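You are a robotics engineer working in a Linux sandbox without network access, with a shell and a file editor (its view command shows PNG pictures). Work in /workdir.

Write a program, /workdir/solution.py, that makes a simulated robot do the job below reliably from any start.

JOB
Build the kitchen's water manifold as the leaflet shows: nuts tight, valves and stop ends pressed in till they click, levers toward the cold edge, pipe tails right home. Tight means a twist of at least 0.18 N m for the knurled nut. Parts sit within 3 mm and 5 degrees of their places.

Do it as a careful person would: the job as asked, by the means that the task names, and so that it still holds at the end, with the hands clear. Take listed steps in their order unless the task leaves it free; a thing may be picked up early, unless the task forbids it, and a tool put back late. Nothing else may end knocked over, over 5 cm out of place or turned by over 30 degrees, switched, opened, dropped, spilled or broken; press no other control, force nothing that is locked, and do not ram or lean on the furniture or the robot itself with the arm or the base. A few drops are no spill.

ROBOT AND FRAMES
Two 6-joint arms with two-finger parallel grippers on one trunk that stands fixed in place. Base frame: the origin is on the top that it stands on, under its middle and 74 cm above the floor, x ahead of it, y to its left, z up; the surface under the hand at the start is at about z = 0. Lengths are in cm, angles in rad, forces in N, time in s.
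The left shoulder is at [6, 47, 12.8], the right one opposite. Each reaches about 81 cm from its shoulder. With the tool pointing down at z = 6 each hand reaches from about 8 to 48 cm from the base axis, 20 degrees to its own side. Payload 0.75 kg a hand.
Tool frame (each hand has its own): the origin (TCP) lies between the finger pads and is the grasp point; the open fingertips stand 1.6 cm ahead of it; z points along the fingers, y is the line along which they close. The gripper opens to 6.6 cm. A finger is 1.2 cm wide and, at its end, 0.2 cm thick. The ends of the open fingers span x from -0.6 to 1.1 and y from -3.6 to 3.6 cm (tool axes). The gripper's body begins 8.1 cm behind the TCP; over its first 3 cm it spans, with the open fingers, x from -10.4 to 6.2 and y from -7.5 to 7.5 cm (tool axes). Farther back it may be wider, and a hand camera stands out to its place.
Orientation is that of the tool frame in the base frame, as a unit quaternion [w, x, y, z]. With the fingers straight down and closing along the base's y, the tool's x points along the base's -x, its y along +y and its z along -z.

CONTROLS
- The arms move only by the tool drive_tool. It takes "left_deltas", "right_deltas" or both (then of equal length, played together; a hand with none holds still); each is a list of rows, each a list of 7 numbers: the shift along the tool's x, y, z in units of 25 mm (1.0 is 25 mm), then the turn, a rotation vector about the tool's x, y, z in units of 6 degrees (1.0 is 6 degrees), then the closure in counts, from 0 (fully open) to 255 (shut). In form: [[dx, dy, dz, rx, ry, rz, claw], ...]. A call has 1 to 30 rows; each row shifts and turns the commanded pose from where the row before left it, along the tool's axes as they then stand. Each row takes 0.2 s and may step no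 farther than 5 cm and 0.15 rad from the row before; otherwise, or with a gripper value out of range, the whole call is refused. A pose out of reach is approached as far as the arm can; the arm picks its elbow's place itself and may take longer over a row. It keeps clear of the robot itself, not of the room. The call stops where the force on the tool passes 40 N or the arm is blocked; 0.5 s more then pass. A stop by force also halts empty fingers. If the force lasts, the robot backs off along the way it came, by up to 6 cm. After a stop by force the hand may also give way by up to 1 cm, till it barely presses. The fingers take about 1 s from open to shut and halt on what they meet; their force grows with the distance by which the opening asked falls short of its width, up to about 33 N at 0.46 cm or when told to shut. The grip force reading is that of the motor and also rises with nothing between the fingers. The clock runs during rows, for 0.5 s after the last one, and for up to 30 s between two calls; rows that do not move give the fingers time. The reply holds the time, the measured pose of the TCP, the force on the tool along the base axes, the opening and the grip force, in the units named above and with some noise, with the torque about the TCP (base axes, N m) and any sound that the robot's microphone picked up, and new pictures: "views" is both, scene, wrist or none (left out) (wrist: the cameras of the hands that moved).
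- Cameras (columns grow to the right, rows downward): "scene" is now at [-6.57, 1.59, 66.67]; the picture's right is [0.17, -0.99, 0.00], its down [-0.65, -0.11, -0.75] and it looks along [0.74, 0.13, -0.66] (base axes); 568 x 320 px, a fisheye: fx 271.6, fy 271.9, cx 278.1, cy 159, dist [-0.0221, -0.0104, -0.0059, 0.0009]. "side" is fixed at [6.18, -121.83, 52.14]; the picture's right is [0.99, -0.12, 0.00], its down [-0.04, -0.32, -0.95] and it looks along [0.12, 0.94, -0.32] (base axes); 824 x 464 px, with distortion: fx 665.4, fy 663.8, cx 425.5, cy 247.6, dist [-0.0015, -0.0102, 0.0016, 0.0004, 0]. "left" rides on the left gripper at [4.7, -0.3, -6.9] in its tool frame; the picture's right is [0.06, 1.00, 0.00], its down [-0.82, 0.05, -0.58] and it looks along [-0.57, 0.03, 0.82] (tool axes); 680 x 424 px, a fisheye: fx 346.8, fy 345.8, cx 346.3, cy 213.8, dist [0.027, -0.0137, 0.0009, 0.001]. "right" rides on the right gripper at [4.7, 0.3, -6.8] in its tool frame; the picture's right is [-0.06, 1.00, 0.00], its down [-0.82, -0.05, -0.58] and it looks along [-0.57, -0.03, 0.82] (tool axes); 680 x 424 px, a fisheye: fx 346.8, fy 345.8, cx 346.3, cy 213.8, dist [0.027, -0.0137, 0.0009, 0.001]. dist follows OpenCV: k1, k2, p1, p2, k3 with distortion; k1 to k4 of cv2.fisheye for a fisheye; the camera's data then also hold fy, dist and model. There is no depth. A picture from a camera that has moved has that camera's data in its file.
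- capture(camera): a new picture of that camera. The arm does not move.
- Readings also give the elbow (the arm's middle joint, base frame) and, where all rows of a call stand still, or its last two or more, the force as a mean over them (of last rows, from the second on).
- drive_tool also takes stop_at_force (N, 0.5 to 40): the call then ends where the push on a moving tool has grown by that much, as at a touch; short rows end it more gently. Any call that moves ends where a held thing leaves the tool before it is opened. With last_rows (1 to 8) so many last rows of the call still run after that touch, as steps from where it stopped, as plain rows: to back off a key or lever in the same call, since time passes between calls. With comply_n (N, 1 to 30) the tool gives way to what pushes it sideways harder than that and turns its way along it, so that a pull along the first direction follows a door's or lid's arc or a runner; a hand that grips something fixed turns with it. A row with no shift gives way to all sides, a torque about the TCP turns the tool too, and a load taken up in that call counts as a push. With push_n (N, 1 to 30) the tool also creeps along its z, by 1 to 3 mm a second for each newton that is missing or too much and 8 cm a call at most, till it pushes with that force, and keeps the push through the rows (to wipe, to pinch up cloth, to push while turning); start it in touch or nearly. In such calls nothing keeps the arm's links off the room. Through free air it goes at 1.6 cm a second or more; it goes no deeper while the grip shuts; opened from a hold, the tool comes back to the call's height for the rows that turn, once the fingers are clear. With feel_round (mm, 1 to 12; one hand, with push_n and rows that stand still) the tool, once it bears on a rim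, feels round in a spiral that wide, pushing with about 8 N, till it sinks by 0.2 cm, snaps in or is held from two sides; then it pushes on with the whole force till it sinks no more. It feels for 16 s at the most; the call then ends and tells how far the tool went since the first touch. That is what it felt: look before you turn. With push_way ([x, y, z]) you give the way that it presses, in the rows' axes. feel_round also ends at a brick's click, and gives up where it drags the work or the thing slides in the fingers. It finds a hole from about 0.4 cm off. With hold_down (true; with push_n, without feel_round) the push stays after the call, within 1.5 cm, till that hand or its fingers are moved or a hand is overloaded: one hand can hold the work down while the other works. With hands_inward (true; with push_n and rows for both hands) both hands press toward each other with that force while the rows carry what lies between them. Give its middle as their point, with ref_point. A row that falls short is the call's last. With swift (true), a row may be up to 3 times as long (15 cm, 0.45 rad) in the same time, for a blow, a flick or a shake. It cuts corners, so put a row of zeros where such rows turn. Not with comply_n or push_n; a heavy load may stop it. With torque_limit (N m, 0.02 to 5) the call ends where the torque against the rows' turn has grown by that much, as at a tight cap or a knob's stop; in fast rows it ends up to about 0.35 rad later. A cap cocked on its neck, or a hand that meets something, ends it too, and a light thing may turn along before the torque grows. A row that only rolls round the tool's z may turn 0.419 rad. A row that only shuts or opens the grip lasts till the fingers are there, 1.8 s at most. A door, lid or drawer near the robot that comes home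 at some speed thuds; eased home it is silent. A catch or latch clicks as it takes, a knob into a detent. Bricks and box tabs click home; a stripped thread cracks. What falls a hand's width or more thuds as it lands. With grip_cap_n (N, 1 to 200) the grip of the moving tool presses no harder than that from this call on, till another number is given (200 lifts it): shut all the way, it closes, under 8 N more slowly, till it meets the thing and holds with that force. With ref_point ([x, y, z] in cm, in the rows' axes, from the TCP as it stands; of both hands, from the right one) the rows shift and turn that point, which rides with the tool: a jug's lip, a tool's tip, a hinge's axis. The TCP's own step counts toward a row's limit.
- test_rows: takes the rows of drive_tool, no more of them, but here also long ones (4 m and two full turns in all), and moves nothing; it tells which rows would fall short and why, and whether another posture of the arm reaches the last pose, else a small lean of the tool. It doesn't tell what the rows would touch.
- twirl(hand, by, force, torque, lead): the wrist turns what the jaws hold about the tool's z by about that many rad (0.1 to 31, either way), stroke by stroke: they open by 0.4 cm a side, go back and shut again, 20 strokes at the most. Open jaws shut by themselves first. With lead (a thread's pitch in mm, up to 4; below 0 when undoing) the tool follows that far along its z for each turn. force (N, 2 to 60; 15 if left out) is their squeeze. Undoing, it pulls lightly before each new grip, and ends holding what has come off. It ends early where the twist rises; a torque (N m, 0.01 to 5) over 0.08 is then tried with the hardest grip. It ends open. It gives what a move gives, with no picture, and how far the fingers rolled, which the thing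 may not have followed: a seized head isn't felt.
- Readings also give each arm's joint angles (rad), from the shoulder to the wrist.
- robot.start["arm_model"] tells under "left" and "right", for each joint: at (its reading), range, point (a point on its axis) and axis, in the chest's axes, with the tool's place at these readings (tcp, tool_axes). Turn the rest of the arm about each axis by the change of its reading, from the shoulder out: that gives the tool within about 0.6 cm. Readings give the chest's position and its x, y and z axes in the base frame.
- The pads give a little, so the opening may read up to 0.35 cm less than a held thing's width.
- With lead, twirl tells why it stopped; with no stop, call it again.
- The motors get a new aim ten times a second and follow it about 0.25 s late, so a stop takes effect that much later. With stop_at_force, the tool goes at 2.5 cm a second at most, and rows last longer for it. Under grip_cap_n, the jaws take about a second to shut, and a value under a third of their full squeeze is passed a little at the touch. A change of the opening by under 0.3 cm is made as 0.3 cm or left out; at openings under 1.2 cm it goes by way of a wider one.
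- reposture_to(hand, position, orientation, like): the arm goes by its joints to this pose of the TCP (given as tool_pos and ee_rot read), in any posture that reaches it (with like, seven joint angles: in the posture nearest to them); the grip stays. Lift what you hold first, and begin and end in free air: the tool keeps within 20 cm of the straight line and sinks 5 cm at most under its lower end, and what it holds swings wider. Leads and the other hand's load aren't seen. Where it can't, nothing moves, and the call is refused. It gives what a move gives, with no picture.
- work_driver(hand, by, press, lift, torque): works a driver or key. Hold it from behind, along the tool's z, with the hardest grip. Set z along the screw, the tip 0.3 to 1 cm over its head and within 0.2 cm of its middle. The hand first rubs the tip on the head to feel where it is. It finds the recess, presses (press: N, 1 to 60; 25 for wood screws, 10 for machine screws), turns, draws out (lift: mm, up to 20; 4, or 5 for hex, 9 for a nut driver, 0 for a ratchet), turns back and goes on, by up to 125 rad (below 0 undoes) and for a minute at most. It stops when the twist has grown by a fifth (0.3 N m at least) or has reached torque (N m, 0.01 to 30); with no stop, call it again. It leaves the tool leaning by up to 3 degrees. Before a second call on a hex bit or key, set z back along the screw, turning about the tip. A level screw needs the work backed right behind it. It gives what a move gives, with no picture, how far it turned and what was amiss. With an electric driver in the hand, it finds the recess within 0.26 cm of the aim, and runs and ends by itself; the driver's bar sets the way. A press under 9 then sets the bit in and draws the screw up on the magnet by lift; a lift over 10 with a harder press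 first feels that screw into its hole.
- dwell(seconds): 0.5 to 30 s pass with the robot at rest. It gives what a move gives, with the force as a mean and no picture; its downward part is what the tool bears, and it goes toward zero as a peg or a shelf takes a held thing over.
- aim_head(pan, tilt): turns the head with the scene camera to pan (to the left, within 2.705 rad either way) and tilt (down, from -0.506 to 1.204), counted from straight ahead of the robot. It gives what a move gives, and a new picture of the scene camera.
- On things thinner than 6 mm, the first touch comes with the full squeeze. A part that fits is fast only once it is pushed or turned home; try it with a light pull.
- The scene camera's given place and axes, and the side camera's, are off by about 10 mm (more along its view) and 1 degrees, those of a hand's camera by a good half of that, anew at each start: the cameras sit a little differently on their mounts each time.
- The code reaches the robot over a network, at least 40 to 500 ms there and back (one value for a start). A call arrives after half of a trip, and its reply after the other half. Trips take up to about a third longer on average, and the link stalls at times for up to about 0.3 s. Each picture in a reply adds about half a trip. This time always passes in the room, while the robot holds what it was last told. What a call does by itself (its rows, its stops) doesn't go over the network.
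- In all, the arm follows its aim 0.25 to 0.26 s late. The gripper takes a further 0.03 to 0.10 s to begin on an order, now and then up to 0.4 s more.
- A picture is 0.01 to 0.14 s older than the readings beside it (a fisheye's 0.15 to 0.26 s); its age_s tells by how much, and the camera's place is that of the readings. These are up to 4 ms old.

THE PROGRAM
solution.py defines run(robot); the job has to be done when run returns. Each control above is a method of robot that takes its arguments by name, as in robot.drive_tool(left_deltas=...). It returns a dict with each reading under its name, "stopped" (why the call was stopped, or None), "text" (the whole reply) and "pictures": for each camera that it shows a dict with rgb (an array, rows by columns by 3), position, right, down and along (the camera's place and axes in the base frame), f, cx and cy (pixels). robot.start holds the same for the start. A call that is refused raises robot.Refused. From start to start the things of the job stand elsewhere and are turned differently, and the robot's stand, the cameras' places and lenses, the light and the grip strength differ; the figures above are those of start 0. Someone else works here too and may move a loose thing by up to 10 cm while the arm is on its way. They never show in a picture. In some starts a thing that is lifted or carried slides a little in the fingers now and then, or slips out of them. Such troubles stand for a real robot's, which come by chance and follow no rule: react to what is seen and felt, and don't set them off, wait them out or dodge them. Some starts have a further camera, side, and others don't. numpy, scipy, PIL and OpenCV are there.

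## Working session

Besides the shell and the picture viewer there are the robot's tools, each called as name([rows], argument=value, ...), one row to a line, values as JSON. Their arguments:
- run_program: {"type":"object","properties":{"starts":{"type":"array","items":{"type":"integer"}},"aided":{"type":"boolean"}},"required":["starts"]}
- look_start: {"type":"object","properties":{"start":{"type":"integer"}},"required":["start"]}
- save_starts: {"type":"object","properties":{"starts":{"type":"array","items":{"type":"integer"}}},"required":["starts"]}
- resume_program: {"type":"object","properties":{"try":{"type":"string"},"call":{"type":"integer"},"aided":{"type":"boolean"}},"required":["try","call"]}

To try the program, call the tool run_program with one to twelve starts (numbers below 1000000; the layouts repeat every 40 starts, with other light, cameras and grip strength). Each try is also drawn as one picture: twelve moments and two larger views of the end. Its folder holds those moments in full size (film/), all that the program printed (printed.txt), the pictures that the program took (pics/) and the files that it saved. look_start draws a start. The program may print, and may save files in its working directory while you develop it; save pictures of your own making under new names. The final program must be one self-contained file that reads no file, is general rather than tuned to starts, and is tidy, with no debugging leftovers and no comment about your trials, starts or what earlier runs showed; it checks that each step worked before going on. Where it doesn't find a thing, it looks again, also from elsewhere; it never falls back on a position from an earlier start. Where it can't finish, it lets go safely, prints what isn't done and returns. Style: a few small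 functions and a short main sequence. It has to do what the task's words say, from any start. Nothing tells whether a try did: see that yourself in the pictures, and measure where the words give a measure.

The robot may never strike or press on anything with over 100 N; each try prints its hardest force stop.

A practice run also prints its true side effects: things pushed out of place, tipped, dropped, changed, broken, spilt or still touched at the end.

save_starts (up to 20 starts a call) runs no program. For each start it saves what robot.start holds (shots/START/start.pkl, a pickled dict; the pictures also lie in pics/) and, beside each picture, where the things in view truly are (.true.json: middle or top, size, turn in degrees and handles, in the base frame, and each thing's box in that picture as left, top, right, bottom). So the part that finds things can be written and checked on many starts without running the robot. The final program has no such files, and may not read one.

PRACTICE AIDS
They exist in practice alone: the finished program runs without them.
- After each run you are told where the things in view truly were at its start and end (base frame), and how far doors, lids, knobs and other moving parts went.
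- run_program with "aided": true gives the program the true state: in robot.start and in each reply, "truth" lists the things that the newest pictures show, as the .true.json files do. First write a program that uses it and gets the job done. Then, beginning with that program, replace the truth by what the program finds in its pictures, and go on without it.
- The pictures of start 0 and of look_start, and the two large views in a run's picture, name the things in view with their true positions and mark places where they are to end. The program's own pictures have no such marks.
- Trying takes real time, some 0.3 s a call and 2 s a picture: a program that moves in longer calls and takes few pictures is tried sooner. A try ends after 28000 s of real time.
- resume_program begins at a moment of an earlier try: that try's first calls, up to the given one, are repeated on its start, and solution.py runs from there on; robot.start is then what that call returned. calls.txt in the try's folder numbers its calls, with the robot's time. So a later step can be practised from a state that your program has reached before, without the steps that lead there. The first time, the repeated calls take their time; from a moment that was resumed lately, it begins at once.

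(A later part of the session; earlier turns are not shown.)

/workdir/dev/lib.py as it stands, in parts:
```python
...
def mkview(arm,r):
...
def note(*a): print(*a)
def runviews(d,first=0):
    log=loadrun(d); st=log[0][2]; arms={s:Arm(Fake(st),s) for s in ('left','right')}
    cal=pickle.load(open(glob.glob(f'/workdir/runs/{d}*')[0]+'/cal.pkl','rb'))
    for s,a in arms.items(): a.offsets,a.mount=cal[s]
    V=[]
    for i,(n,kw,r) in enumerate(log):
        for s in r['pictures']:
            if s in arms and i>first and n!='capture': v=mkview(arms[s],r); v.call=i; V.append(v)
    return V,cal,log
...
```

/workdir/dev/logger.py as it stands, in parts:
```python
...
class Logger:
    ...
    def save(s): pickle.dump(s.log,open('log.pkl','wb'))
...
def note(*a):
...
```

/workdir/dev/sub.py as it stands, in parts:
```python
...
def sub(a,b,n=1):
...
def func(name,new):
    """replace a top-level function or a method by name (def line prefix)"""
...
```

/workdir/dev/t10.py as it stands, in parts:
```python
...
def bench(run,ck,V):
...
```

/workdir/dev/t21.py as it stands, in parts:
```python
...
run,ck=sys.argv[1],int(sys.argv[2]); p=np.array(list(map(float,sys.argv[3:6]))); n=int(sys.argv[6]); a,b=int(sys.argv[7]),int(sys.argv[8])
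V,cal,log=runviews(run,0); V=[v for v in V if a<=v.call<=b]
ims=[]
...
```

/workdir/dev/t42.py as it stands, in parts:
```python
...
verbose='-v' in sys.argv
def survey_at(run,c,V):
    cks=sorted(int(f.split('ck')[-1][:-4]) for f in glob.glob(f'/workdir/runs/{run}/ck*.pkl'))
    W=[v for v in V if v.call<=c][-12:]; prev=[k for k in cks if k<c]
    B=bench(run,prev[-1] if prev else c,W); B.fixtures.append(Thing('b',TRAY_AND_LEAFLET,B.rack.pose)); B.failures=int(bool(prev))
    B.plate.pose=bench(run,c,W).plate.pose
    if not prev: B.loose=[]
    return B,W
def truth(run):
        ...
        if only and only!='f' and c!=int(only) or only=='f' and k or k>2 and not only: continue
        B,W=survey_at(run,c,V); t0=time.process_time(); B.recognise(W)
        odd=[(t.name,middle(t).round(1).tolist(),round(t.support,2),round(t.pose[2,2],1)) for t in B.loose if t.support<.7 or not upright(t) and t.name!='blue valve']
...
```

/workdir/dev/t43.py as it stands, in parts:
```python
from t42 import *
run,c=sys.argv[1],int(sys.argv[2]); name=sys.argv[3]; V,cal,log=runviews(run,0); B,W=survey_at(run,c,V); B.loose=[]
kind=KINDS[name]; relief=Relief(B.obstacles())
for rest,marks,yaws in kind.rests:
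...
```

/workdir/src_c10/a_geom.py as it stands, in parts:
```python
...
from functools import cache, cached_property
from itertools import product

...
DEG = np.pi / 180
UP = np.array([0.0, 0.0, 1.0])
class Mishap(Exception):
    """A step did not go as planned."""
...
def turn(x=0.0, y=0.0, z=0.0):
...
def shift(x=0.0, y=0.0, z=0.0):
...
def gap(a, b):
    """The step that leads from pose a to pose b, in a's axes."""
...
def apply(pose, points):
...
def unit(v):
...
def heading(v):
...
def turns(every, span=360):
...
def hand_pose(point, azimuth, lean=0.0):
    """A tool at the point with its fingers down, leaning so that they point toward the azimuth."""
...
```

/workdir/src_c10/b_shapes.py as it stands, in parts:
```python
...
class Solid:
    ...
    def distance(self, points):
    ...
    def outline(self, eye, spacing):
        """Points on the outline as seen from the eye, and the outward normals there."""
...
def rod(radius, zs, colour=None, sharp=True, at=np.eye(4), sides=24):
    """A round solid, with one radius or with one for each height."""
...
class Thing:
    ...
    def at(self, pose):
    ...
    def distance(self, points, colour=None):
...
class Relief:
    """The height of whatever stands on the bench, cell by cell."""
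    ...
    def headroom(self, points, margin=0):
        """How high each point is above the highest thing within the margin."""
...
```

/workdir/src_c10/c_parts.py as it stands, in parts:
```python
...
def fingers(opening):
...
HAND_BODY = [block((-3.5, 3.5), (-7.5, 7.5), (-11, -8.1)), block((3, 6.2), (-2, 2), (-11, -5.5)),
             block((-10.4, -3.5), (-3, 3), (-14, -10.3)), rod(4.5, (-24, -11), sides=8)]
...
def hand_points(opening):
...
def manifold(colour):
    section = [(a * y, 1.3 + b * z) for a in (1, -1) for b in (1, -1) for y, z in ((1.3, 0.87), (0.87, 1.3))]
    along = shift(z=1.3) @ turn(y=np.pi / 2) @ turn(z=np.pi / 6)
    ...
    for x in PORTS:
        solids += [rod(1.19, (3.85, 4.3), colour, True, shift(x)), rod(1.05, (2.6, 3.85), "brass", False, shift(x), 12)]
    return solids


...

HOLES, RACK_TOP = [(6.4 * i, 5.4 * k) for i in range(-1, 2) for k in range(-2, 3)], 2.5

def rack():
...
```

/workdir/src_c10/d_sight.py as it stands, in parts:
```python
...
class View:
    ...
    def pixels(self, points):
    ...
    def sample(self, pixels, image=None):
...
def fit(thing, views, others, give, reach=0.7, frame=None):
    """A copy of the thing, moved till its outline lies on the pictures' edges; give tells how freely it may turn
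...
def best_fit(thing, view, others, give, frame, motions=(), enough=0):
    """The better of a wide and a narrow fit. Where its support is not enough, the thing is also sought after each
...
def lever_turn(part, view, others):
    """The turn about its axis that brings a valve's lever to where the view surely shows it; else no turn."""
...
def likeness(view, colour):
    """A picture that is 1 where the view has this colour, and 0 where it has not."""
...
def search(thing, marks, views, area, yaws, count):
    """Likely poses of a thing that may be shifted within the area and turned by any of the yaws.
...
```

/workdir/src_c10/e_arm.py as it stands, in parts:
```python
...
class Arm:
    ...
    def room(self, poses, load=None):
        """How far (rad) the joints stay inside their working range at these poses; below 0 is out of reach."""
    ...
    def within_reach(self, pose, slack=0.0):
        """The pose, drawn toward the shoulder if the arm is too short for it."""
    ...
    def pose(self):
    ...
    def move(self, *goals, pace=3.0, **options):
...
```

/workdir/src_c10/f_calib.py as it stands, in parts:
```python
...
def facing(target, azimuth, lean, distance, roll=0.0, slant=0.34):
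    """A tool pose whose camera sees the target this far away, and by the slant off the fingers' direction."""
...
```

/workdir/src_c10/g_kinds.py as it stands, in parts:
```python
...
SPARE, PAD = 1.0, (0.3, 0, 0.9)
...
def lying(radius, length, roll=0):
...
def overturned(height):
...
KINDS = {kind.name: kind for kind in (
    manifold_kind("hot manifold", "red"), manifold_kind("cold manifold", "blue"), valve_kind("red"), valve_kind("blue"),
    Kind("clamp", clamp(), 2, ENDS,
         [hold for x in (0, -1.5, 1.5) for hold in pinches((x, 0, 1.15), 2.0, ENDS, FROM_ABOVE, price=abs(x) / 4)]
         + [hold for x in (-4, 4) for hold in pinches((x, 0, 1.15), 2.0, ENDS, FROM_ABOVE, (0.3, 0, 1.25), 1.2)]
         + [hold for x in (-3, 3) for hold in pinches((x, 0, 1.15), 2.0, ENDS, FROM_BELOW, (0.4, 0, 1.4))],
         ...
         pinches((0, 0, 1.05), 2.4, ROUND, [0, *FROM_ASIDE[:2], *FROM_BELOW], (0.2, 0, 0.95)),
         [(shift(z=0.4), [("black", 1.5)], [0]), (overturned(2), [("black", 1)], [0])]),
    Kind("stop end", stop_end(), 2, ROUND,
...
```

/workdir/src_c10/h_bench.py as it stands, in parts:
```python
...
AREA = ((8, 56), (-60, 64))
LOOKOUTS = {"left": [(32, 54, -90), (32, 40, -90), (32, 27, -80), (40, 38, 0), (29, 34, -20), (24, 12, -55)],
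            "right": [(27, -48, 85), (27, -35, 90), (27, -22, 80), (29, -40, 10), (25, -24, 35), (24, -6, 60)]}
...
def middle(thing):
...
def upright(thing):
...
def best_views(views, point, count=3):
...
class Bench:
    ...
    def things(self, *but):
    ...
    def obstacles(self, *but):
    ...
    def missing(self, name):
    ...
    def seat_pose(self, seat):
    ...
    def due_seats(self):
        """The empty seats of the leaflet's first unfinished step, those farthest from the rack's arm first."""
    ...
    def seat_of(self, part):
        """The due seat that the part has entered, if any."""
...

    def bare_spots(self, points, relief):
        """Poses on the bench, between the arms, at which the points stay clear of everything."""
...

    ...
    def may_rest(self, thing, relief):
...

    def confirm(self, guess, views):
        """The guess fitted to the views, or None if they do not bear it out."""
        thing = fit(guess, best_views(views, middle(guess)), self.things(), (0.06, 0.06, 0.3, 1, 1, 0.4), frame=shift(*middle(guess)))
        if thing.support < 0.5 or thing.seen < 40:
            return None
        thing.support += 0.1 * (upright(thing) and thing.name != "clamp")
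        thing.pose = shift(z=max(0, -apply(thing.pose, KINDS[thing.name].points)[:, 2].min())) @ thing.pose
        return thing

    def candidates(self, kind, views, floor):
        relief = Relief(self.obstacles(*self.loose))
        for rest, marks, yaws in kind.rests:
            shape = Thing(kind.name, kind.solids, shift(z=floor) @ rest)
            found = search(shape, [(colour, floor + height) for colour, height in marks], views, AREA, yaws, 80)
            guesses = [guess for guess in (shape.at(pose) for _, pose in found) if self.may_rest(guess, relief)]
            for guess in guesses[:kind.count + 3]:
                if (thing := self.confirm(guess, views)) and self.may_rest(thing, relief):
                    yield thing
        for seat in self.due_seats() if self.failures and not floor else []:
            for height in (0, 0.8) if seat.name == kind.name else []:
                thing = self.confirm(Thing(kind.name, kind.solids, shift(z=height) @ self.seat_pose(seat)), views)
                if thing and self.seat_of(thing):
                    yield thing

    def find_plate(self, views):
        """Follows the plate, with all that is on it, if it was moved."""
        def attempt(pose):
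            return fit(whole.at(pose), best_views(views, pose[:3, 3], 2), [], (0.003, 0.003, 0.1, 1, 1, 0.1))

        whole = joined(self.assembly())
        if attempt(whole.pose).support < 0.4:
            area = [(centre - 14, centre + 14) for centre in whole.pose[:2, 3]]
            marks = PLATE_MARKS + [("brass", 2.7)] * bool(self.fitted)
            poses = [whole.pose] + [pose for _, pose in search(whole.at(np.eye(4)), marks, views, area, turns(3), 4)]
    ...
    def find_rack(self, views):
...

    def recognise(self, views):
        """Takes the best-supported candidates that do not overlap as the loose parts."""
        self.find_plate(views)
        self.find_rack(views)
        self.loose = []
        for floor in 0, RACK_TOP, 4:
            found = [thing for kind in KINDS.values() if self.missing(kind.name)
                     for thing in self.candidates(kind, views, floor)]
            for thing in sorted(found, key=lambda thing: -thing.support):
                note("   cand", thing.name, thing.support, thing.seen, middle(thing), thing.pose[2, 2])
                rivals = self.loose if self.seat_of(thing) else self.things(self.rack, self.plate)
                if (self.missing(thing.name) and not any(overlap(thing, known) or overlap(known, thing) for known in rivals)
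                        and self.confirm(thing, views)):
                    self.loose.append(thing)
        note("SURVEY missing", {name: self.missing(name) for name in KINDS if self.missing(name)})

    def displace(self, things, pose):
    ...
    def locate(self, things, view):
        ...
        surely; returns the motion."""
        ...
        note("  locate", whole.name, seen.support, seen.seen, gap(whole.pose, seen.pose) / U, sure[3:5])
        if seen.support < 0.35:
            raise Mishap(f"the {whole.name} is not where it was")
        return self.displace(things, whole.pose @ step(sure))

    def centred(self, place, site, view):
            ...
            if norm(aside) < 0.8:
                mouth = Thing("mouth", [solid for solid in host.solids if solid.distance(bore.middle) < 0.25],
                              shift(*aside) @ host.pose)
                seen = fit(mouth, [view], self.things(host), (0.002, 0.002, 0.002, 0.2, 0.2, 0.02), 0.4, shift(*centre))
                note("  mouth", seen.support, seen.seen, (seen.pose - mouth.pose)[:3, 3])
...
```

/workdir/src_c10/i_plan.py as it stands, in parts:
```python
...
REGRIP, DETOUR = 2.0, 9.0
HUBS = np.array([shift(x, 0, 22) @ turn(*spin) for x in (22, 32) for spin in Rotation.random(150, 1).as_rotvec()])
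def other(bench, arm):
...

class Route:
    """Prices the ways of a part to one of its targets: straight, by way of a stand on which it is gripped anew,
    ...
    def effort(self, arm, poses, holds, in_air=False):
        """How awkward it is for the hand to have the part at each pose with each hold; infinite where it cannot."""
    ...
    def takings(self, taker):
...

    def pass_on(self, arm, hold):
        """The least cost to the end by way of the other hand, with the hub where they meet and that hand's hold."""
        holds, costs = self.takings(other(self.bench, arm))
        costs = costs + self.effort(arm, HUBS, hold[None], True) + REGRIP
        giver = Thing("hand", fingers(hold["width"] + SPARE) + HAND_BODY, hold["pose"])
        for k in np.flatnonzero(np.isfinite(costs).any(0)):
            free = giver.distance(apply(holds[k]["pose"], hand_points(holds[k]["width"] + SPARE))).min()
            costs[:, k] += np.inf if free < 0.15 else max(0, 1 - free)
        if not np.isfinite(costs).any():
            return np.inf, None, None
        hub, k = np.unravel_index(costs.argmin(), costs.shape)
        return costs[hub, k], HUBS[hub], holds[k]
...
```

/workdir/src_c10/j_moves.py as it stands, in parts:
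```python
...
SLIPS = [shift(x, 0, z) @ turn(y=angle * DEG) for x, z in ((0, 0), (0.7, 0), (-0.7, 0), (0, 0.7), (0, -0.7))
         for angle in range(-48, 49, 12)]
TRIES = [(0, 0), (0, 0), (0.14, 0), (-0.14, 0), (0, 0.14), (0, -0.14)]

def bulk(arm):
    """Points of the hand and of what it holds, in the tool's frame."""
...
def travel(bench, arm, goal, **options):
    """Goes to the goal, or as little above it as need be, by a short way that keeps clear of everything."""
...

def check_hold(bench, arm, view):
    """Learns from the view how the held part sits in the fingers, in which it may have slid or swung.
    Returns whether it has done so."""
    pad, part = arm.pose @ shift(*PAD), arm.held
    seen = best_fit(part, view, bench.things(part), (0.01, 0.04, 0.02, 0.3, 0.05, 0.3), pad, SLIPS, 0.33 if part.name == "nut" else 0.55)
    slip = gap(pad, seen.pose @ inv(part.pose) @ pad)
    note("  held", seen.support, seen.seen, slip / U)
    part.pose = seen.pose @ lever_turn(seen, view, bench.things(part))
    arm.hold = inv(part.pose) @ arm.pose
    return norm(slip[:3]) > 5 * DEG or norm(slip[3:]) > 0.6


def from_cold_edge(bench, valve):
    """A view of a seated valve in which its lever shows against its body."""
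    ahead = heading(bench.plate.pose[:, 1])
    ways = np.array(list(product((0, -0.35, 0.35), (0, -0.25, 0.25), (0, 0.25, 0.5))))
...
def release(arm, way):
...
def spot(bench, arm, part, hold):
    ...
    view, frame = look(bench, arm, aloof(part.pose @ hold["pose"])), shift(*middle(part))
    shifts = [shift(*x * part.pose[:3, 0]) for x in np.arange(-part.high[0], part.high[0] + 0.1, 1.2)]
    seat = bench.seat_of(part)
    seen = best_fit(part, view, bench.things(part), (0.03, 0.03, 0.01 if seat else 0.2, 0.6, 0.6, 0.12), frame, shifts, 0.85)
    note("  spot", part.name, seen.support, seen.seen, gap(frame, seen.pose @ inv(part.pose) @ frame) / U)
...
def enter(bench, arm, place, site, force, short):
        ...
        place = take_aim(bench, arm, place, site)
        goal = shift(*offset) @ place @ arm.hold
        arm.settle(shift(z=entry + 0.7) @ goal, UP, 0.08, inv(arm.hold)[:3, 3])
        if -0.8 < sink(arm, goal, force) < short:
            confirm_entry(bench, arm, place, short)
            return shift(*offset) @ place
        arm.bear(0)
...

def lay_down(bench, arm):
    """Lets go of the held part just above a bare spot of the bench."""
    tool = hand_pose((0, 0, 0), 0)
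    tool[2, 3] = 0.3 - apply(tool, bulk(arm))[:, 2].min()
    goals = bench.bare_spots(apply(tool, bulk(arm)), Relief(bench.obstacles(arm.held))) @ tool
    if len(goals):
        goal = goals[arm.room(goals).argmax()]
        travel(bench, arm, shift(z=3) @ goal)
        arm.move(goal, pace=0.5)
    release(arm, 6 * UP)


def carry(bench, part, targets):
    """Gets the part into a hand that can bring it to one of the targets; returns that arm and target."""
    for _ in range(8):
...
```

```bash
cd /workdir/dev; cat > e11.py <<'EOF'
from sub import *
# rack, ports
sub('HOLES, RACK_TOP = [(6.4 * i, 5.4 * k) for i in range(-1, 2) for k in range(-2, 3)], 2.5',
    'HOLES, RACK_TOP = [(6.4 * i, 5.4 * k) for i in range(-1, 2) for k in range(-2, 3) if (i, k) != (1, -2)], 2.5')
sub('''        solids += [rod(1.19, (3.85, 4.3), colour, True, shift(x)), rod(1.05, (2.6, 3.85), "brass", False, shift(x), 12)]''',
    '''        solids += [rod(1.19, (3.85, 4.3), colour, True, shift(x)), rod(1.05, (2.6, 3.85), "brass", False, shift(x), 12),
                   rod(0.79, (4.3, 4.31), "hole", False, shift(x), 8)]''')
sub('''[(shift(z=0.4), [("black", 1.5)], [0]), (overturned(2), [("black", 1)], [0])]),''',
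    '''[(shift(z=0.4), [("black", 1.5)], [0]), (overturned(2), [("black", 1)], [0]),
          (lying(1.6, 2.1), [("black", 1.6)], turns(20))]),''')
func('bare_spots','''
    def bare_spots(self, points, relief, margin=1.5):
        """Poses on the bare bench at which the points stay clear of everything by the margin."""
        poses = [self.rack.pose @ shift(x, y) @ turn(z=yaw)
                 for x in range(-15, 16, 3) for y in range(-23, 41, 3) for yaw in turns(30)]
        return np.array([pose for pose in poses if relief.headroom(apply(pose, points), margin).min() > -0.1]).reshape(-1, 4, 4)
''')
func('lay_down','''
def lay_down(bench, arm):
    """Lets go of the held part just above a bare spot of the bench, with as much room round it as can be had."""
    tool, relief = hand_pose((0, 0, 0), 0), Relief(bench.obstacles(arm.held))
    tool[2, 3] = 0.3 - apply(tool, bulk(arm))[:, 2].min()
    for margin in 6, 3, 1.5:
        goals = bench.bare_spots(apply(tool, bulk(arm)), relief, margin) @ tool
        if arm.room(goals).max(initial=0) > 0.1:
            goal = goals[arm.room(goals).argmax()]
            travel(bench, arm, shift(z=3) @ goal)
            arm.move(goal, pace=0.5)
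            break
    release(arm, 6 * UP)
''')
sub('''        if seen.support < 0.35:
            raise Mishap(f"the {whole.name} is not where it was")''','''        if seen.support < 0.35 and seen.seen > 15:
            raise Mishap(f"the {whole.name} is not where it was")''')
# survey
func('confirm','''
    def confirm(self, guess, views):
        """The guess fitted to the views, or None if they do not bear it out. A long thing has to show a long outline."""
        thing = fit(guess, best_views(views, middle(guess)), self.things(), (0.06, 0.06, 0.3, 1, 1, 0.4), frame=shift(*middle(guess)))
        points = apply(thing.pose, KINDS[thing.name].points)
        thing.support *= min(1, thing.seen / (12 * norm(np.ptp(points[:, :2], axis=0))))
        if thing.support < 0.5 or thing.seen < 40:
            return None
        thing.support += 0.1 * (upright(thing) and thing.name != "clamp")
        thing.pose = shift(z=max(0, -points[:, 2].min())) @ thing.pose
        return thing
''')
func('candidates','''
    def candidates(self, kind, views, floor):
        """Parts of the kind that seem to rest at about this height. Places that are surely taken are passed over."""
        relief = Relief(self.obstacles(*self.loose))
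        for rest, marks, yaws in kind.rests:
            shape, sure = Thing(kind.name, kind.solids, shift(z=floor) @ rest), [*self.loose]
            found = search(shape, [(colour, floor + height) for colour, height in marks], views, AREA, yaws, 80)
            guesses = (guess for guess in (shape.at(pose) for _, pose in found)
                       if self.may_rest(guess, relief) and not collides(guess, sure))
            for guess in islice(guesses, kind.count + 4):
                if (thing := self.confirm(guess, views)) and self.may_rest(thing, relief):
                    sure += [thing] * (thing.support > 0.8)
                    yield thing

    def expected(self, former, views):
        """Parts that are still where they were last known to rest, and parts that are in the due seats."""
        relief = Relief(self.obstacles())
        seated = [Thing(seat.name, KINDS[seat.name].solids, shift(z=height) @ self.seat_pose(seat))
                  for seat in self.due_seats() for height in (0, 0.8) if self.failures]
        for guess in former + seated:
            thing = self.confirm(guess, views)
            if thing and (self.seat_of(thing) or guess in former and self.may_rest(thing, relief)):
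                yield thing
''')
func('recognise','''
    def recognise(self, views):
        """Takes the best-supported candidates that do not overlap as the loose parts."""
        self.find_plate(views)
        self.find_rack(views)
        former, self.loose = self.loose, []
        for floor in 0, RACK_TOP, 4:
            found = [thing for kind in KINDS.values() if self.missing(kind.name)
                     for thing in self.candidates(kind, views, floor)]
            for thing in sorted([*found, *self.expected(former, views)] if not floor else found, key=lambda thing: -thing.support):
                note("   cand", thing.name, thing.support, thing.seen, middle(thing), thing.pose[2, 2])
                rivals = self.loose if self.seat_of(thing) else self.things(self.rack, self.plate)
                if self.missing(thing.name) and not collides(thing, rivals) and self.confirm(thing, views):
                    self.loose.append(thing)
        note("SURVEY missing", {name: self.missing(name) for name in KINDS if self.missing(name)})
''')
func('overlap','''
def collides(thing, others):
    """Whether the core of the thing is in one of the others, or the core of one of those in it."""
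    return any(b.distance(apply(a.pose, np.linspace(a.low, a.high, 11)[3:8])).min() < 0.1
               for near in others for a, b in ((thing, near), (near, thing)))
''')
sub('from itertools import product','from itertools import islice, product')
sub('''                mouth = Thing("mouth", [solid for solid in host.solids if solid.distance(bore.middle) < 0.25],
                              shift(*aside) @ host.pose)
                seen = fit(mouth, [view], self.things(host), (0.002, 0.002, 0.002, 0.2, 0.2, 0.02), 0.4, shift(*centre))''',
'''                rim = [solid for solid in host.solids if solid.distance(bore.middle) < 0.25]
                mouth = Thing("mouth", rim, shift(*aside) @ host.pose)
                behind = [Thing("host", [solid for solid in host.solids if solid not in rim], mouth.pose), *self.things(host)]
                seen = fit(mouth, [view], behind, (0.002, 0.002, 0.002, 0.2, 0.2, 0.02), 0.4, shift(*centre))''')
# hand-over
func('pass_on','''
    def pass_on(self, arm, hold):
        """The least cost to the end by way of the other hand, with the hub where they meet and that hand's hold."""
        holds, costs = self.takings(other(self.bench, arm))
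        costs, best = costs + self.effort(arm, HUBS, hold[None], True) + REGRIP, (np.inf, None, None)
        for k in np.argsort(costs.min(0)):
            hub = costs[:, k].argmin()
            if costs[hub, k] < best[0]:
                best = min(best, (costs[hub, k] + jostling(hold, holds[k]), HUBS[hub], holds[k]), key=lambda way: way[0])
        return best
''')
sub('''class Route:''','''def jostling(*holds):
    """A price that grows as two hands with these holds come near each other, also on their way in and out."""
    price = 0
    for still, moving in holds, holds[::-1]:
        points = np.vstack([apply(moving["pose"] @ shift(z=-back), hand_points(moving["width"] + SPARE)) for back in (0, 4, 8)])
        for solids, least, ample in (fingers(still["width"] + SPARE), 0.25, 1), (HAND_BODY, 1.8, 3.5):
            free = Thing("hand", solids, still["pose"]).distance(points).min()
            price = max(price, np.interp(free, (least, ample), (1.2, 0), left=np.inf))
    return price


class Route:''')
# holds and entries
func('check_hold','''
def check_hold(bench, arm, view):
    """Learns from the view how the held part sits in the fingers, in which it may have slid or swung. Returns whether
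    it has done so. A small shift along the line of sight alone is not believed, as one view tells distance poorly."""
    pad, part = arm.pose @ shift(*PAD), arm.held
    seen = best_fit(part, view, bench.things(part), (0.01, 0.04, 0.02, 0.3, 0.05, 0.3), pad, SLIPS, 0.33 if part.name == "nut" else 0.55)
    slip = gap(pad, seen.pose @ inv(part.pose) @ pad)
    note("  held", seen.support, seen.seen, slip / U)
    sight, moved = unit(middle(part) - view.pose[:3, 3]), middle(seen) - middle(part)
    if norm(np.cross(moved, sight)) < 0.15 and norm(moved) < 0.5:
        seen.pose = shift(*-(moved @ sight) * sight) @ seen.pose
    part.pose = seen.pose @ lever_turn(seen, view, bench.things(part))
    arm.hold = inv(part.pose) @ arm.pose
    return norm(slip[:3]) > 5 * DEG or norm(slip[3:]) > 0.6
''')
sub('TRIES = [(0, 0), (0, 0), (0.14, 0), (-0.14, 0), (0, 0.14), (0, -0.14)]',
    'TRIES = [(0, 0), (0, 0), (0.16, 0), (-0.16, 0), (0, 0.14), (0, -0.14), (0.32, 0), (-0.32, 0)]')
sub('''        goal = shift(*offset) @ place @ arm.hold
''','''        aside = shift(*turn(z=heading(arm.pose[:, 0]))[:2, :2] @ offset)
        goal = aside @ place @ arm.hold
''')
sub('            return shift(*offset) @ place','            return aside @ place')
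sub('''    shifts = [shift(*x * part.pose[:3, 0]) for x in np.arange(-part.high[0], part.high[0] + 0.1, 1.2)]
''','''    motions = [shift(*x * part.pose[:3, 0]) for x in np.arange(-part.high[0], part.high[0] + 0.1, 1.2)]
    motions += [inv(frame) @ part.pose @ overturned(2.3) @ inv(part.pose) @ frame] * (part.name == "clamp")
''')
sub('frame, shifts, 0.85)','frame, motions, 0.88)')
EOF
python e11.py; grep -n "overlap" ../src/*.py; (python t42.py 030_start129 030_start125 030_start128 > ../out/s1.txt 2>&1 &); python t42.py 030_start127 030_start131 030_start133 > ../out/s2.txt 2>&1; sleep 20; cat ../out/s1.txt ../out/s2.txt | sed 's/np.float64//g'
```

```text
../src/h_bench.py:167:        """Takes the best-supported candidates that do not overlap as the loose parts."""
Traceback (most recent call last):
  File "/workdir/dev/t42.py", line 25, in <module>
    B,W=survey_at(run,c,V); t0=time.process_time(); B.recognise(W)
                                                    ~~~~~~~~~~~^^^
  File "/workdir/src/h_bench.py", line 173, in recognise
    for thing in self.candidates(kind, views, floor)]
                 ~~~~~~~~~~~~~~~^^^^^^^^^^^^^^^^^^^^
  File "/workdir/src/h_bench.py", line 132, in candidates
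    sure += [thing] * (thing.support > 0.8)
            ~~~~~~~~^~~~~~~~~~~~~~~~~~~~~~~
TypeError: can't multiply sequence by non-int of type 'numpy.bool'
Traceback (most recent call last):
  File "/workdir/dev/t42.py", line 25, in <module>
    B,W=survey_at(run,c,V); t0=time.process_time(); B.recognise(W)
                                                    ~~~~~~~~~~~^^^
  File "/workdir/src/h_bench.py", line 173, in recognise
    for thing in self.candidates(kind, views, floor)]
                 ~~~~~~~~~~~~~~~^^^^^^^^^^^^^^^^^^^^
  File "/workdir/src/h_bench.py", line 132, in candidates
    sure += [thing] * (thing.support > 0.8)
            ~~~~~~~~^~~~~~~~~~~~~~~~~~~~~~~
TypeError: can't multiply sequence by non-int of type 'numpy.bool'
```

```bash
cd /workdir/dev; python - <<'EOF'
from sub import *
sub('''                    sure += [thing] * (thing.support > 0.8)
''','''                    if thing.support > 0.8:
                        sure.append(thing)
''')
EOF
export OMP_NUM_THREADS=1; python t42.py 030_start129 030_start125 030_start128 > ../out/s1.txt 2>&1 &
cd /workdir/dev; python t42.py 030_start127 030_start131 030_start133 > ../out/s2.txt 2>&1; wait; cat ../out/s1.txt ../out/s2.txt | sed 's/np.float64//g'
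```

```text
Shell command timed out.
Tool interaction exceeded 880.0 seconds.
```

```bash

```

```text
(no output)
```

```bash
cd /workdir; cat out/s1.txt out/s2.txt | sed 's/np.float64//g'; ps aux | grep t42 | head; free -g
```

```text
030_start129 58 43s was {'clamp': 1} now {'clamp': 1} [('CLAMP WRONG', [42.2, 53.5, 1.1], 4)]
030_start129 209 44s was {} now {'clamp': 1} []
030_start127 60 34s was {} now {} [('cold manifold', [26.2, 39.9, 3.0], (0.65), (1.0)), ('nut', [44.0, 26.6, 1.0], (0.6), (1.0)), ('clamp', [48.5, 50.0, 1.1], (0.6), (1.0)), ('CLAMP WRONG', [39.5, 46.1, 1.5], 0), ('CLAMP WRONG', [47.8, 50.3, 1.1], 4)]
030_start127 601 37s was {} now {} [('red valve', [25.1, -11.2, 3.7], (0.86), (0.0))]
030_start127 705 31s was {} now {} [('red valve', [18.9, -4.5, 1.1], (0.83), (0.0))]
agent    10667  0.0  0.0   4320  2668 ?        S    01:30   0:00 grep t42
               total        used        free      shared  buff/cache   available
Mem:               3           0           3           0           0           3
Swap:              0           0           0
```

```bash
cd /workdir/dev; python - <<'EOF'
import re
s=open('lib.py').read()
s=s.replace("def runviews(d,first=0):","def runviews(d,first=0,last=10**9,n=None):").replace("for i,(n,kw,r) in enumerate(log):\n        for s in r['pictures']:\n            if s in arms and i>first and n!='capture': v=mkview(arms[s],r); v.call=i; V.append(v)",
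"todo=[(i,s,r) for i,(m,kw,r) in enumerate(log) for s in r['pictures'] if s in arms and first<i<=last and m!='capture']\n    for i,s,r in todo[-(n or 0):]: v=mkview(arms[s],r); v.call=i; V.append(v)")
open('lib.py','w').write(s)
s=open('t42.py').read()
s=s.replace("def survey_at(run,c,V):","def survey_at(run,c):").replace("W=[v for v in V if v.call<=c][-12:]","W=runviews(run,0,c,12)[0]").replace("; V,cal,log=runviews(run,0)\n","\n").replace("survey_at(run,c,V)","survey_at(run,c)")
open('t42.py','w').write(s)
s=open('t43.py').read().replace("V,cal,log=runviews(run,0); ","").replace("survey_at(run,c,V)","survey_at(run,c)"); open('t43.py','w').write(s)
s=open('t21.py').read().replace("V,cal,log=runviews(run,0); V=[v for v in V if a<=v.call<=b]","V,cal,log=runviews(run,a-1,b)"); open('t21.py','w').write(s)
s=open('t23.py').read().replace("runviews(run,0)","runviews(run,min(map(int,sys.argv[3:]))-1,max(map(int,sys.argv[3:])))"); open('t23.py','w').write(s)
EOF
timeout 200 python t43.py 030_start129 58 clamp 16; timeout 60 python t21.py 030_start129 58 42 53 1 6 30 58 18; grep -E "^60 .*cand clamp|spot clamp" ../runs/030_start127/notes.txt | head
```

```text
rest 80
  0.80 [35.  46.   1.1] 0.97 219 [35.  46.   1.6]
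  0.60 [35.  48.   1.1] 0.74 204 [35.  47.   1.7]
  0.59 [35.  44.   1.1] 0.65 220 [35.  44.   1.6]
  0.48 [34.8 42.2  1.1] 0.53 219 [35.  41.9  1.6]
  0.47 [35.  50.   1.1] 0.64 192 [34.9 49.5  1.7]
  0.44 [16.5 11.5  1.1] 0.60 88 [16.7 11.1  0.3]
  0.40 [13.   2.2  1.1] 0.27 81 [13.   2.2  1. ]
  0.40 [16.   9.8  1.1] 0.39 145 [16.2 10.2  1.1]
  0.39 [34.5 40.5  1.1] 0.29 212 [34.5 40.   1.1]
  0.37 [17.  13.2  1.1] 0.58 123 [17.4 13.6  0.2]
  0.37 [35.  52.   1.1] 0.50 191 [35.  52.   1.6]
  0.36 [13.8  4.   1.1] 0.26 92 [13.8  4.3  1.1]
  0.34 [15.2  7.5  1.1] 0.42 129 [15.5  8.   1.2]
  0.34 [34.2 38.8  1.1] 0.20 197 [34.3 38.6  1.1]
  0.33 [18.  18.2  1.1] 0.27 103 [18.  18.1  0.7]
  0.32 [12.   0.5  1.1] 0.26 101 [12.4  0.5  1. ]
rest 80
  0.69 [35.  45.5  1.1] 0.75 244 [34.9 45.9  2.5]
  0.63 [35.  47.5  1.1] 0.67 231 [35.  46.6  2.2]
  0.54 [35.  43.5  1.1] 0.53 248 [34.9 43.1  2.5]
  0.47 [35.2 49.2  1.1] 0.55 222 [34.9 49.5  2.4]
  0.43 [12.8  2.2  1.1] 0.29 95 [13.1  2.3  1.2]
  0.43 [34.8 41.8  1.1] 0.21 239 [34.8 41.8  1.3]
  0.41 [35.  51.   1.1] 0.42 204 [35.  51.3  2. ]
  0.40 [16.8 11.8  1.1] 0.12 36 [16.8 11.9  1. ]
  0.37 [34.5 40.   1.1] 0.23 234 [34.7 40.   1.3]
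  0.36 [16.2 10.   1.1] 0.19 57 [16.3 10.1  0.9]
  0.34 [15.5  8.2  1.1] 0.50 134 [15.6  7.7  1.1]
  0.34 [13.5  4.   1.1] 0.23 108 [13.7  4.2  1.4]
  0.34 [11.8  0.8  1.1] 0.19 116 [12.   0.7  1. ]
  0.33 [17.2 13.5  1.1] 0.35 52 [17.3 13.1  0.9]
  0.29 [35.2 52.8  1.1] 0.34 213 [35.2 52.5  1.9]
  0.29 [34.2 38.2  1.1] 0.16 220 [34.5 38.2  1.2]
60    cand clamp 0.82 118 [48.45 50.01  1.11] 1.0
60    cand clamp 0.74 200 [40.12 45.79  1.14] 1.0
60    cand clamp 0.64 138 [48.66 49.91  1.5 ] -1.0
60    cand clamp 0.58 228 [40.36 45.82  1.29] -1.0
60    cand clamp 0.54 129 [49.9  49.04  1.09] 1.0
60    cand clamp 0.53 198 [40.17 44.61  1.01] 1.0
60    cand clamp 0.51 190 [40.19 47.22  0.98] 1.0
60    cand clamp 0.51 144 [49.85 49.12  1.43] -1.0
143   spot clamp 0.95 108 [-0.45  0.34  0.02 -0.08 -0.1   0.12]
174   spot clamp 0.95 106 [ 0.19 -0.21  0.05  0.05 -0.26 -0.1 ]
```

View /workdir/out/a.png

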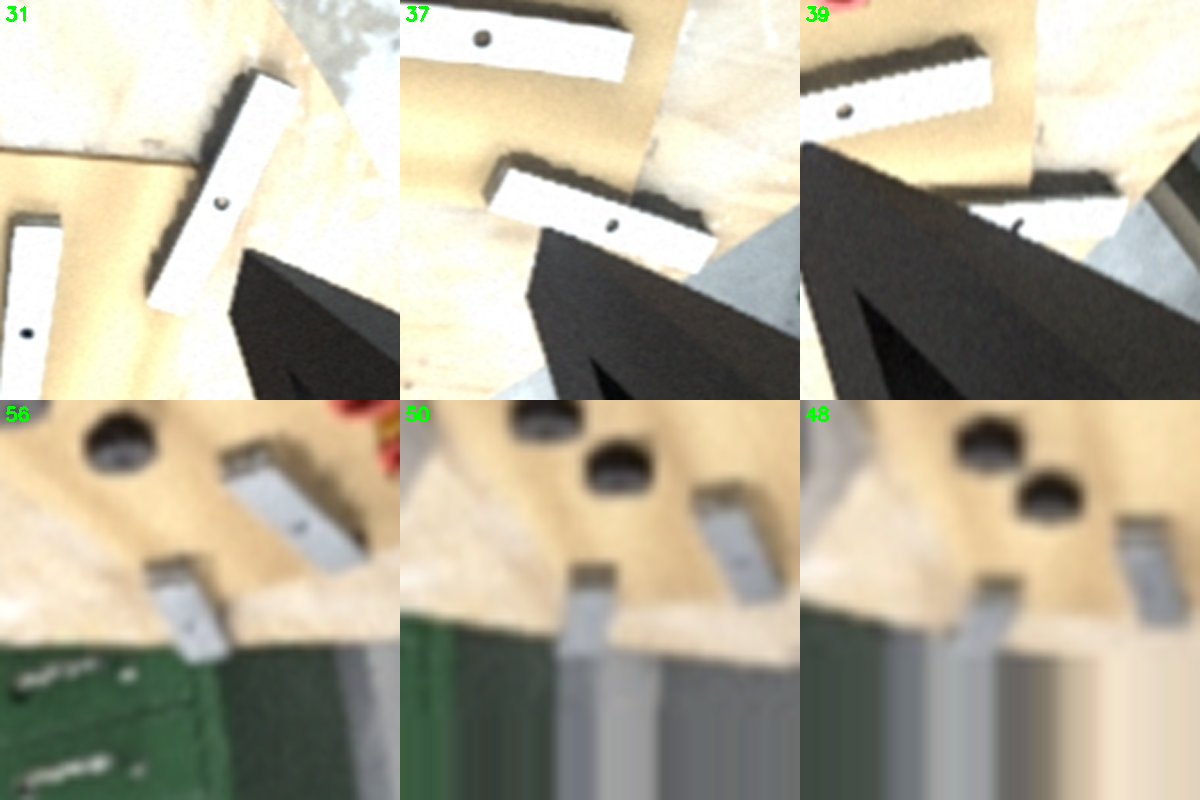

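```bash
cd /workdir/dev; cat > t44.py <<'EOF'
from t42 import *
ims=[]
for arg in sys.argv[2:]:
    run,c=arg.split(':'); v=runviews(run,int(c)-1,int(c))[0][0]
    ims+=[v.rgb[:,:,::-1].astype(np.uint8),cv2.cvtColor((255*likeness(v,sys.argv[1])).astype(np.uint8),cv2.COLOR_GRAY2BGR)]
save(ims,2)
EOF
timeout 100 python t44.py white 030_start129:31 030_start129:37; python - <<'EOF'
from t42 import *
v=runviews('030_start129',30,31)[0][0]
for n,p in (('clamp',(43.5,54.5,1.9)),('clamp2',(35,44,2.2)),('board',(38,50,.8)),('table',(44,59,0)),('table',(47,52,0)),('table',(38,58,0))):
    u=v.pixels(np.array(p)).astype(int); print(n,u,v.rgb[u[1]-2:u[1]+3,u[0]-2:u[0]+3].mean((0,1)))
EOF
```

```text
clamp [461 135] [254.36 254.08 253.76]
clamp2 [364 215] [253.72 253.8  253.08]
board [398 164] [254.4  233.52 181.48]
table [470  86] [167.96 157.88 139.84]
table [481 150] [254.72 254.28 239.6 ]
table [408  88] [254.52 252.24 225.72]
```

View /workdir/out/a.png

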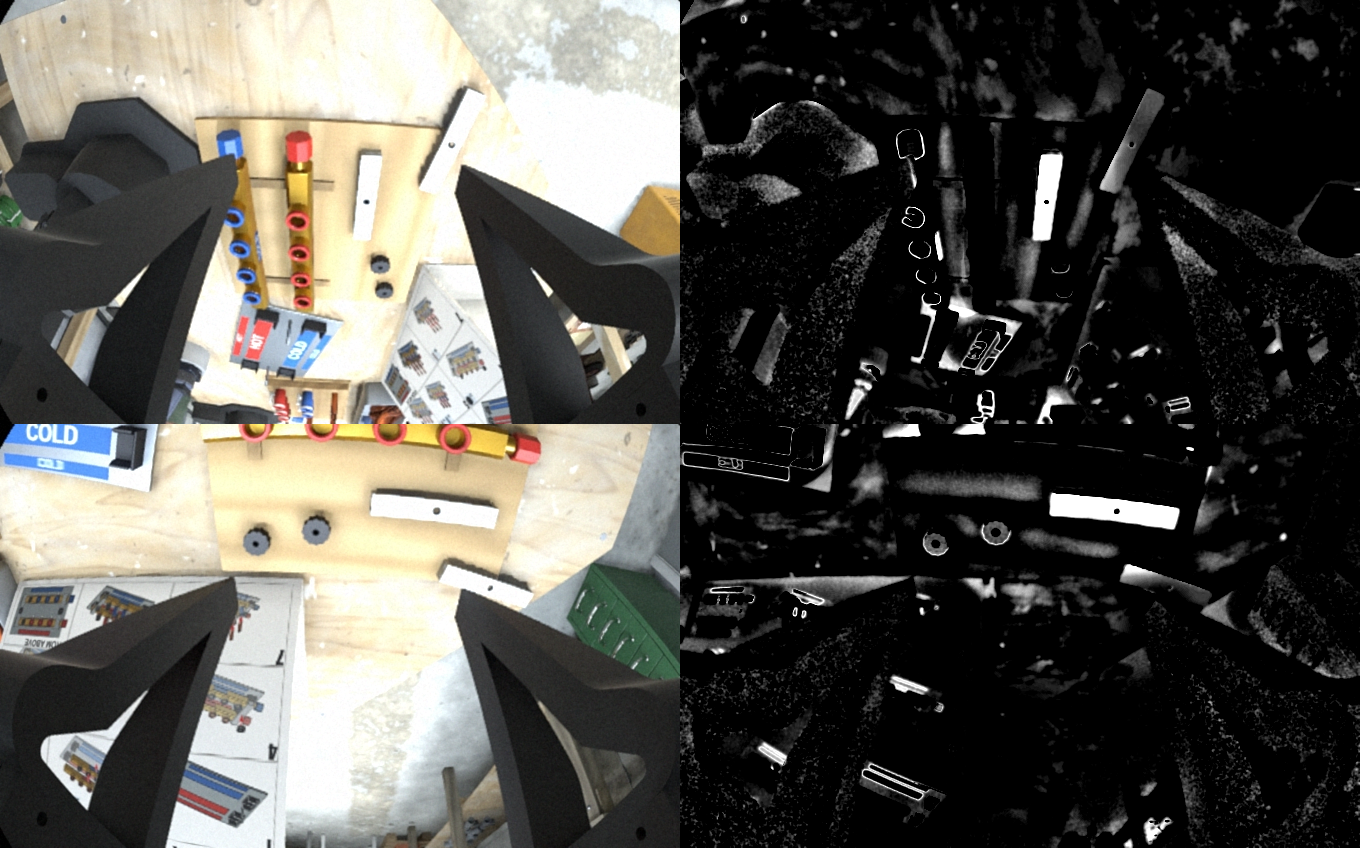

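```bash
cd /workdir/dev; cat > t45.py <<'EOF'
from t42 import *
import copy
W=runviews('030_start131',0,60,12)[0]; arms={v.arm.side:v for v in W}
def fake(side,l):
    v=copy.copy(arms[side]); a=v.arm; g=a.within_reach(facing(np.array([l[0],l[1],0.]),l[2]*DEG,.1,34))
    v.pose=g@inv(v.tool)@v.pose; v.room=a.room(g); v.g=g; return v
X=np.stack(np.meshgrid(np.arange(8,57,1.),np.arange(-60,65,1.),[1.5]),-1)[:,:,0]
def q(v):
    c=v.sample(v.pixels(X),v.clear); c=cv2.erode(c,np.ones((3,3))); return c*np.abs(unit(X-v.pose[:3,3])[...,2])**4
def cover(L):
    Q=np.sort([q(fake(s,l)) for s in L for l in L[s]],0); return Q[-1],Q[-2],Q[-3]
P=[t['centre'] for s in range(40) for t in truth('start%d'%s) if t['name'] in('bridge clamp','hot manifold','cold manifold') or 'valve' in t['name'] and t['tilt']>45]
def show(L):
    ims=[]
    for Q in cover(L):
        im=cv2.applyColorMap(cv2.resize((255*Q).astype(np.uint8),None,fx=5,fy=5,interpolation=0),cv2.COLORMAP_JET)
        for p in P: cv2.circle(im,(int((p[0]-7.5)*5),int((p[1]+60.5)*5)),2,(255,255,255),-1)
        ims.append(im)
    return ims
if __name__=='__main__':
    L2={'left':[(28,54,-90),(43,50,-90),(32,40,-90),(32,27,-80),(42,44,0),(29,34,-20),(24,12,-55)],'right':LOOKOUTS['right']}
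    print([(l,round(float(fake('left',l).room),2),fake('left',l).g[:3,3].round()) for l in L2['left']])
    save(show(LOOKOUTS)+show(L2),6)
EOF
timeout 200 python t45.py
```

```text
[((28, 54, -90), 0.48, array([28., 63., 24.])), ((43, 50, -90), 0.46, array([43., 59., 24.])), ((32, 40, -90), 0.52, array([32., 49., 24.])), ((32, 27, -80), 0.59, array([30., 36., 24.])), ((42, 44, 0), 0.63, array([33., 44., 24.])), ((29, 34, -20), 0.53, array([20., 37., 24.])), ((24, 12, -55), 0.64, array([19., 19., 24.]))]
```

View /workdir/out/a.png

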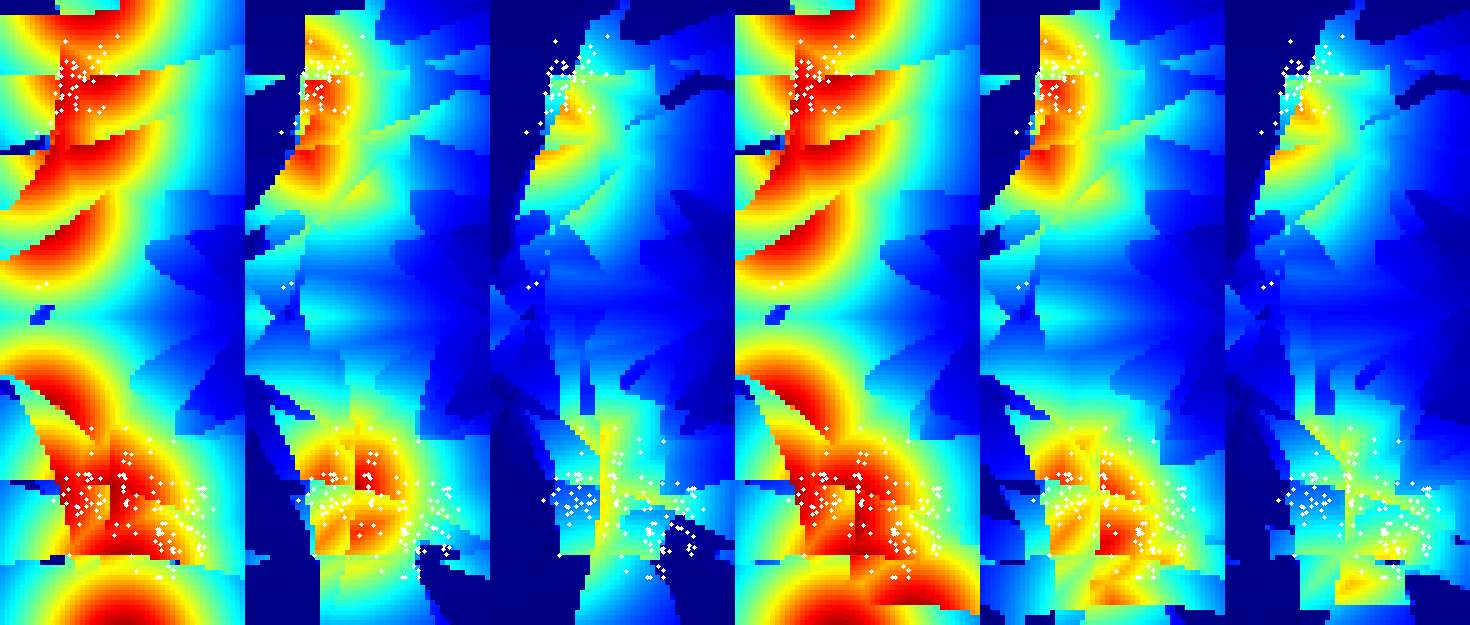

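```bash
cd /workdir/dev; cat > t46.py <<'EOF'
from t45 import *
C=[]
for s,sg in (('left',1),('right',-1)):
    for x in range(20,58,4):
        for y in range(-8,58,4):
            for az in range(-100,41,20):
                v=fake(s,(x,y*sg,az*sg))
                if v.room>.3 and v.g[0,3]>19 and v.g[1,3]*sg>2 and abs(v.g[1,3])<62 and norm(v.g[:2,3]-facing(np.array([x,y*sg,0.]),az*sg*DEG,.1,34)[:2,3])<.1: C.append((s,(x,y*sg,az*sg),q(v).ravel().astype(np.float32)))
print(len(C)); Q=np.array([c[2] for c in C]); x,y=X[...,0].ravel(),X[...,1].ravel()
w=((x>=11)&(x<=52)&(y>-54)&(y<60)&(np.hypot(x-6,abs(y)-47)>11)&~((x>42)&(y<-8))).astype(float)*np.where((x>46)&(y<40),.3,1)
k=w>0; Q=Q[:,k]; w=w[k]
def score(S): T=np.sort(S,-2)[...,-3:,:]; return ((np.sqrt(T+.01)*np.array([.7,1,1])[:,None]).sum(-2)**.3*w).sum(-1)
sides=np.array([c[0]=='left' for c in C]); best=None
for trial in range(3):
    pick=list(rng.choice(np.flatnonzero(sides),7))+list(rng.choice(np.flatnonzero(~sides),6))
    for it in range(4):
        for j in range(13):
            base=np.sort(Q[[p for i,p in enumerate(pick) if i!=j]],0)[-3:]; cand=np.flatnonzero(sides==(j<7))
            sc=score(np.concatenate([np.broadcast_to(base,(len(cand),)+base.shape),Q[cand][:,None]],1)); pick[j]=cand[sc.argmax()]
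    print(sc.max(),sorted([C[p][1] for p in pick],key=lambda l:-l[1]))
    if best is None or sc.max()>best[0]: best=sc.max(),list(pick)
L={s:[C[p][1] for p in best[1] if C[p][0]==s] for s in('left','right')}
print(L,score(np.array([q(fake(s,l)).ravel()[k] for s in LOOKOUTS for l in LOOKOUTS[s]])))
save(show(LOOKOUTS)+show(L),6)
EOF
timeout 500 python t46.py
```

```text
1654
4722.673066362325 [(28, 48, -100), (44, 48, 20), (36, 44, 40), (28, 32, -20), (36, 24, 40), (28, 8, 20), (28, 4, -20), (20, 4, 100), (36, -12, -40), (28, -24, 20), (32, -28, -40), (28, -36, 20), (24, -44, 100)]
4725.848692866433 [(28, 48, -100), (36, 48, 40), (36, 36, -60), (28, 32, -20), (36, 24, 40), (24, 12, -100), (28, 0, -20), (24, 0, 100), (32, -12, -40), (32, -24, -40), (28, -28, 20), (32, -40, -40), (24, -44, 100)]
4719.657861040572 [(28, 48, -100), (40, 44, 40), (28, 40, -20), (40, 28, -20), (28, 24, -20), (28, 16, 20), (24, 0, -100), (24, 0, 100), (32, -12, -40), (36, -24, -40), (28, -28, 20), (28, -40, 20), (24, -44, 100)]
{'left': [(28, 32, -20), (28, 48, -100), (28, 0, -20), (24, 12, -100), (36, 36, -60), (36, 48, 40), (36, 24, 40)], 'right': [(24, -44, 100), (28, -28, 20), (32, -12, -40), (24, 0, 100), (32, -40, -40), (32, -24, -40)]} 4542.0667839904745
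```

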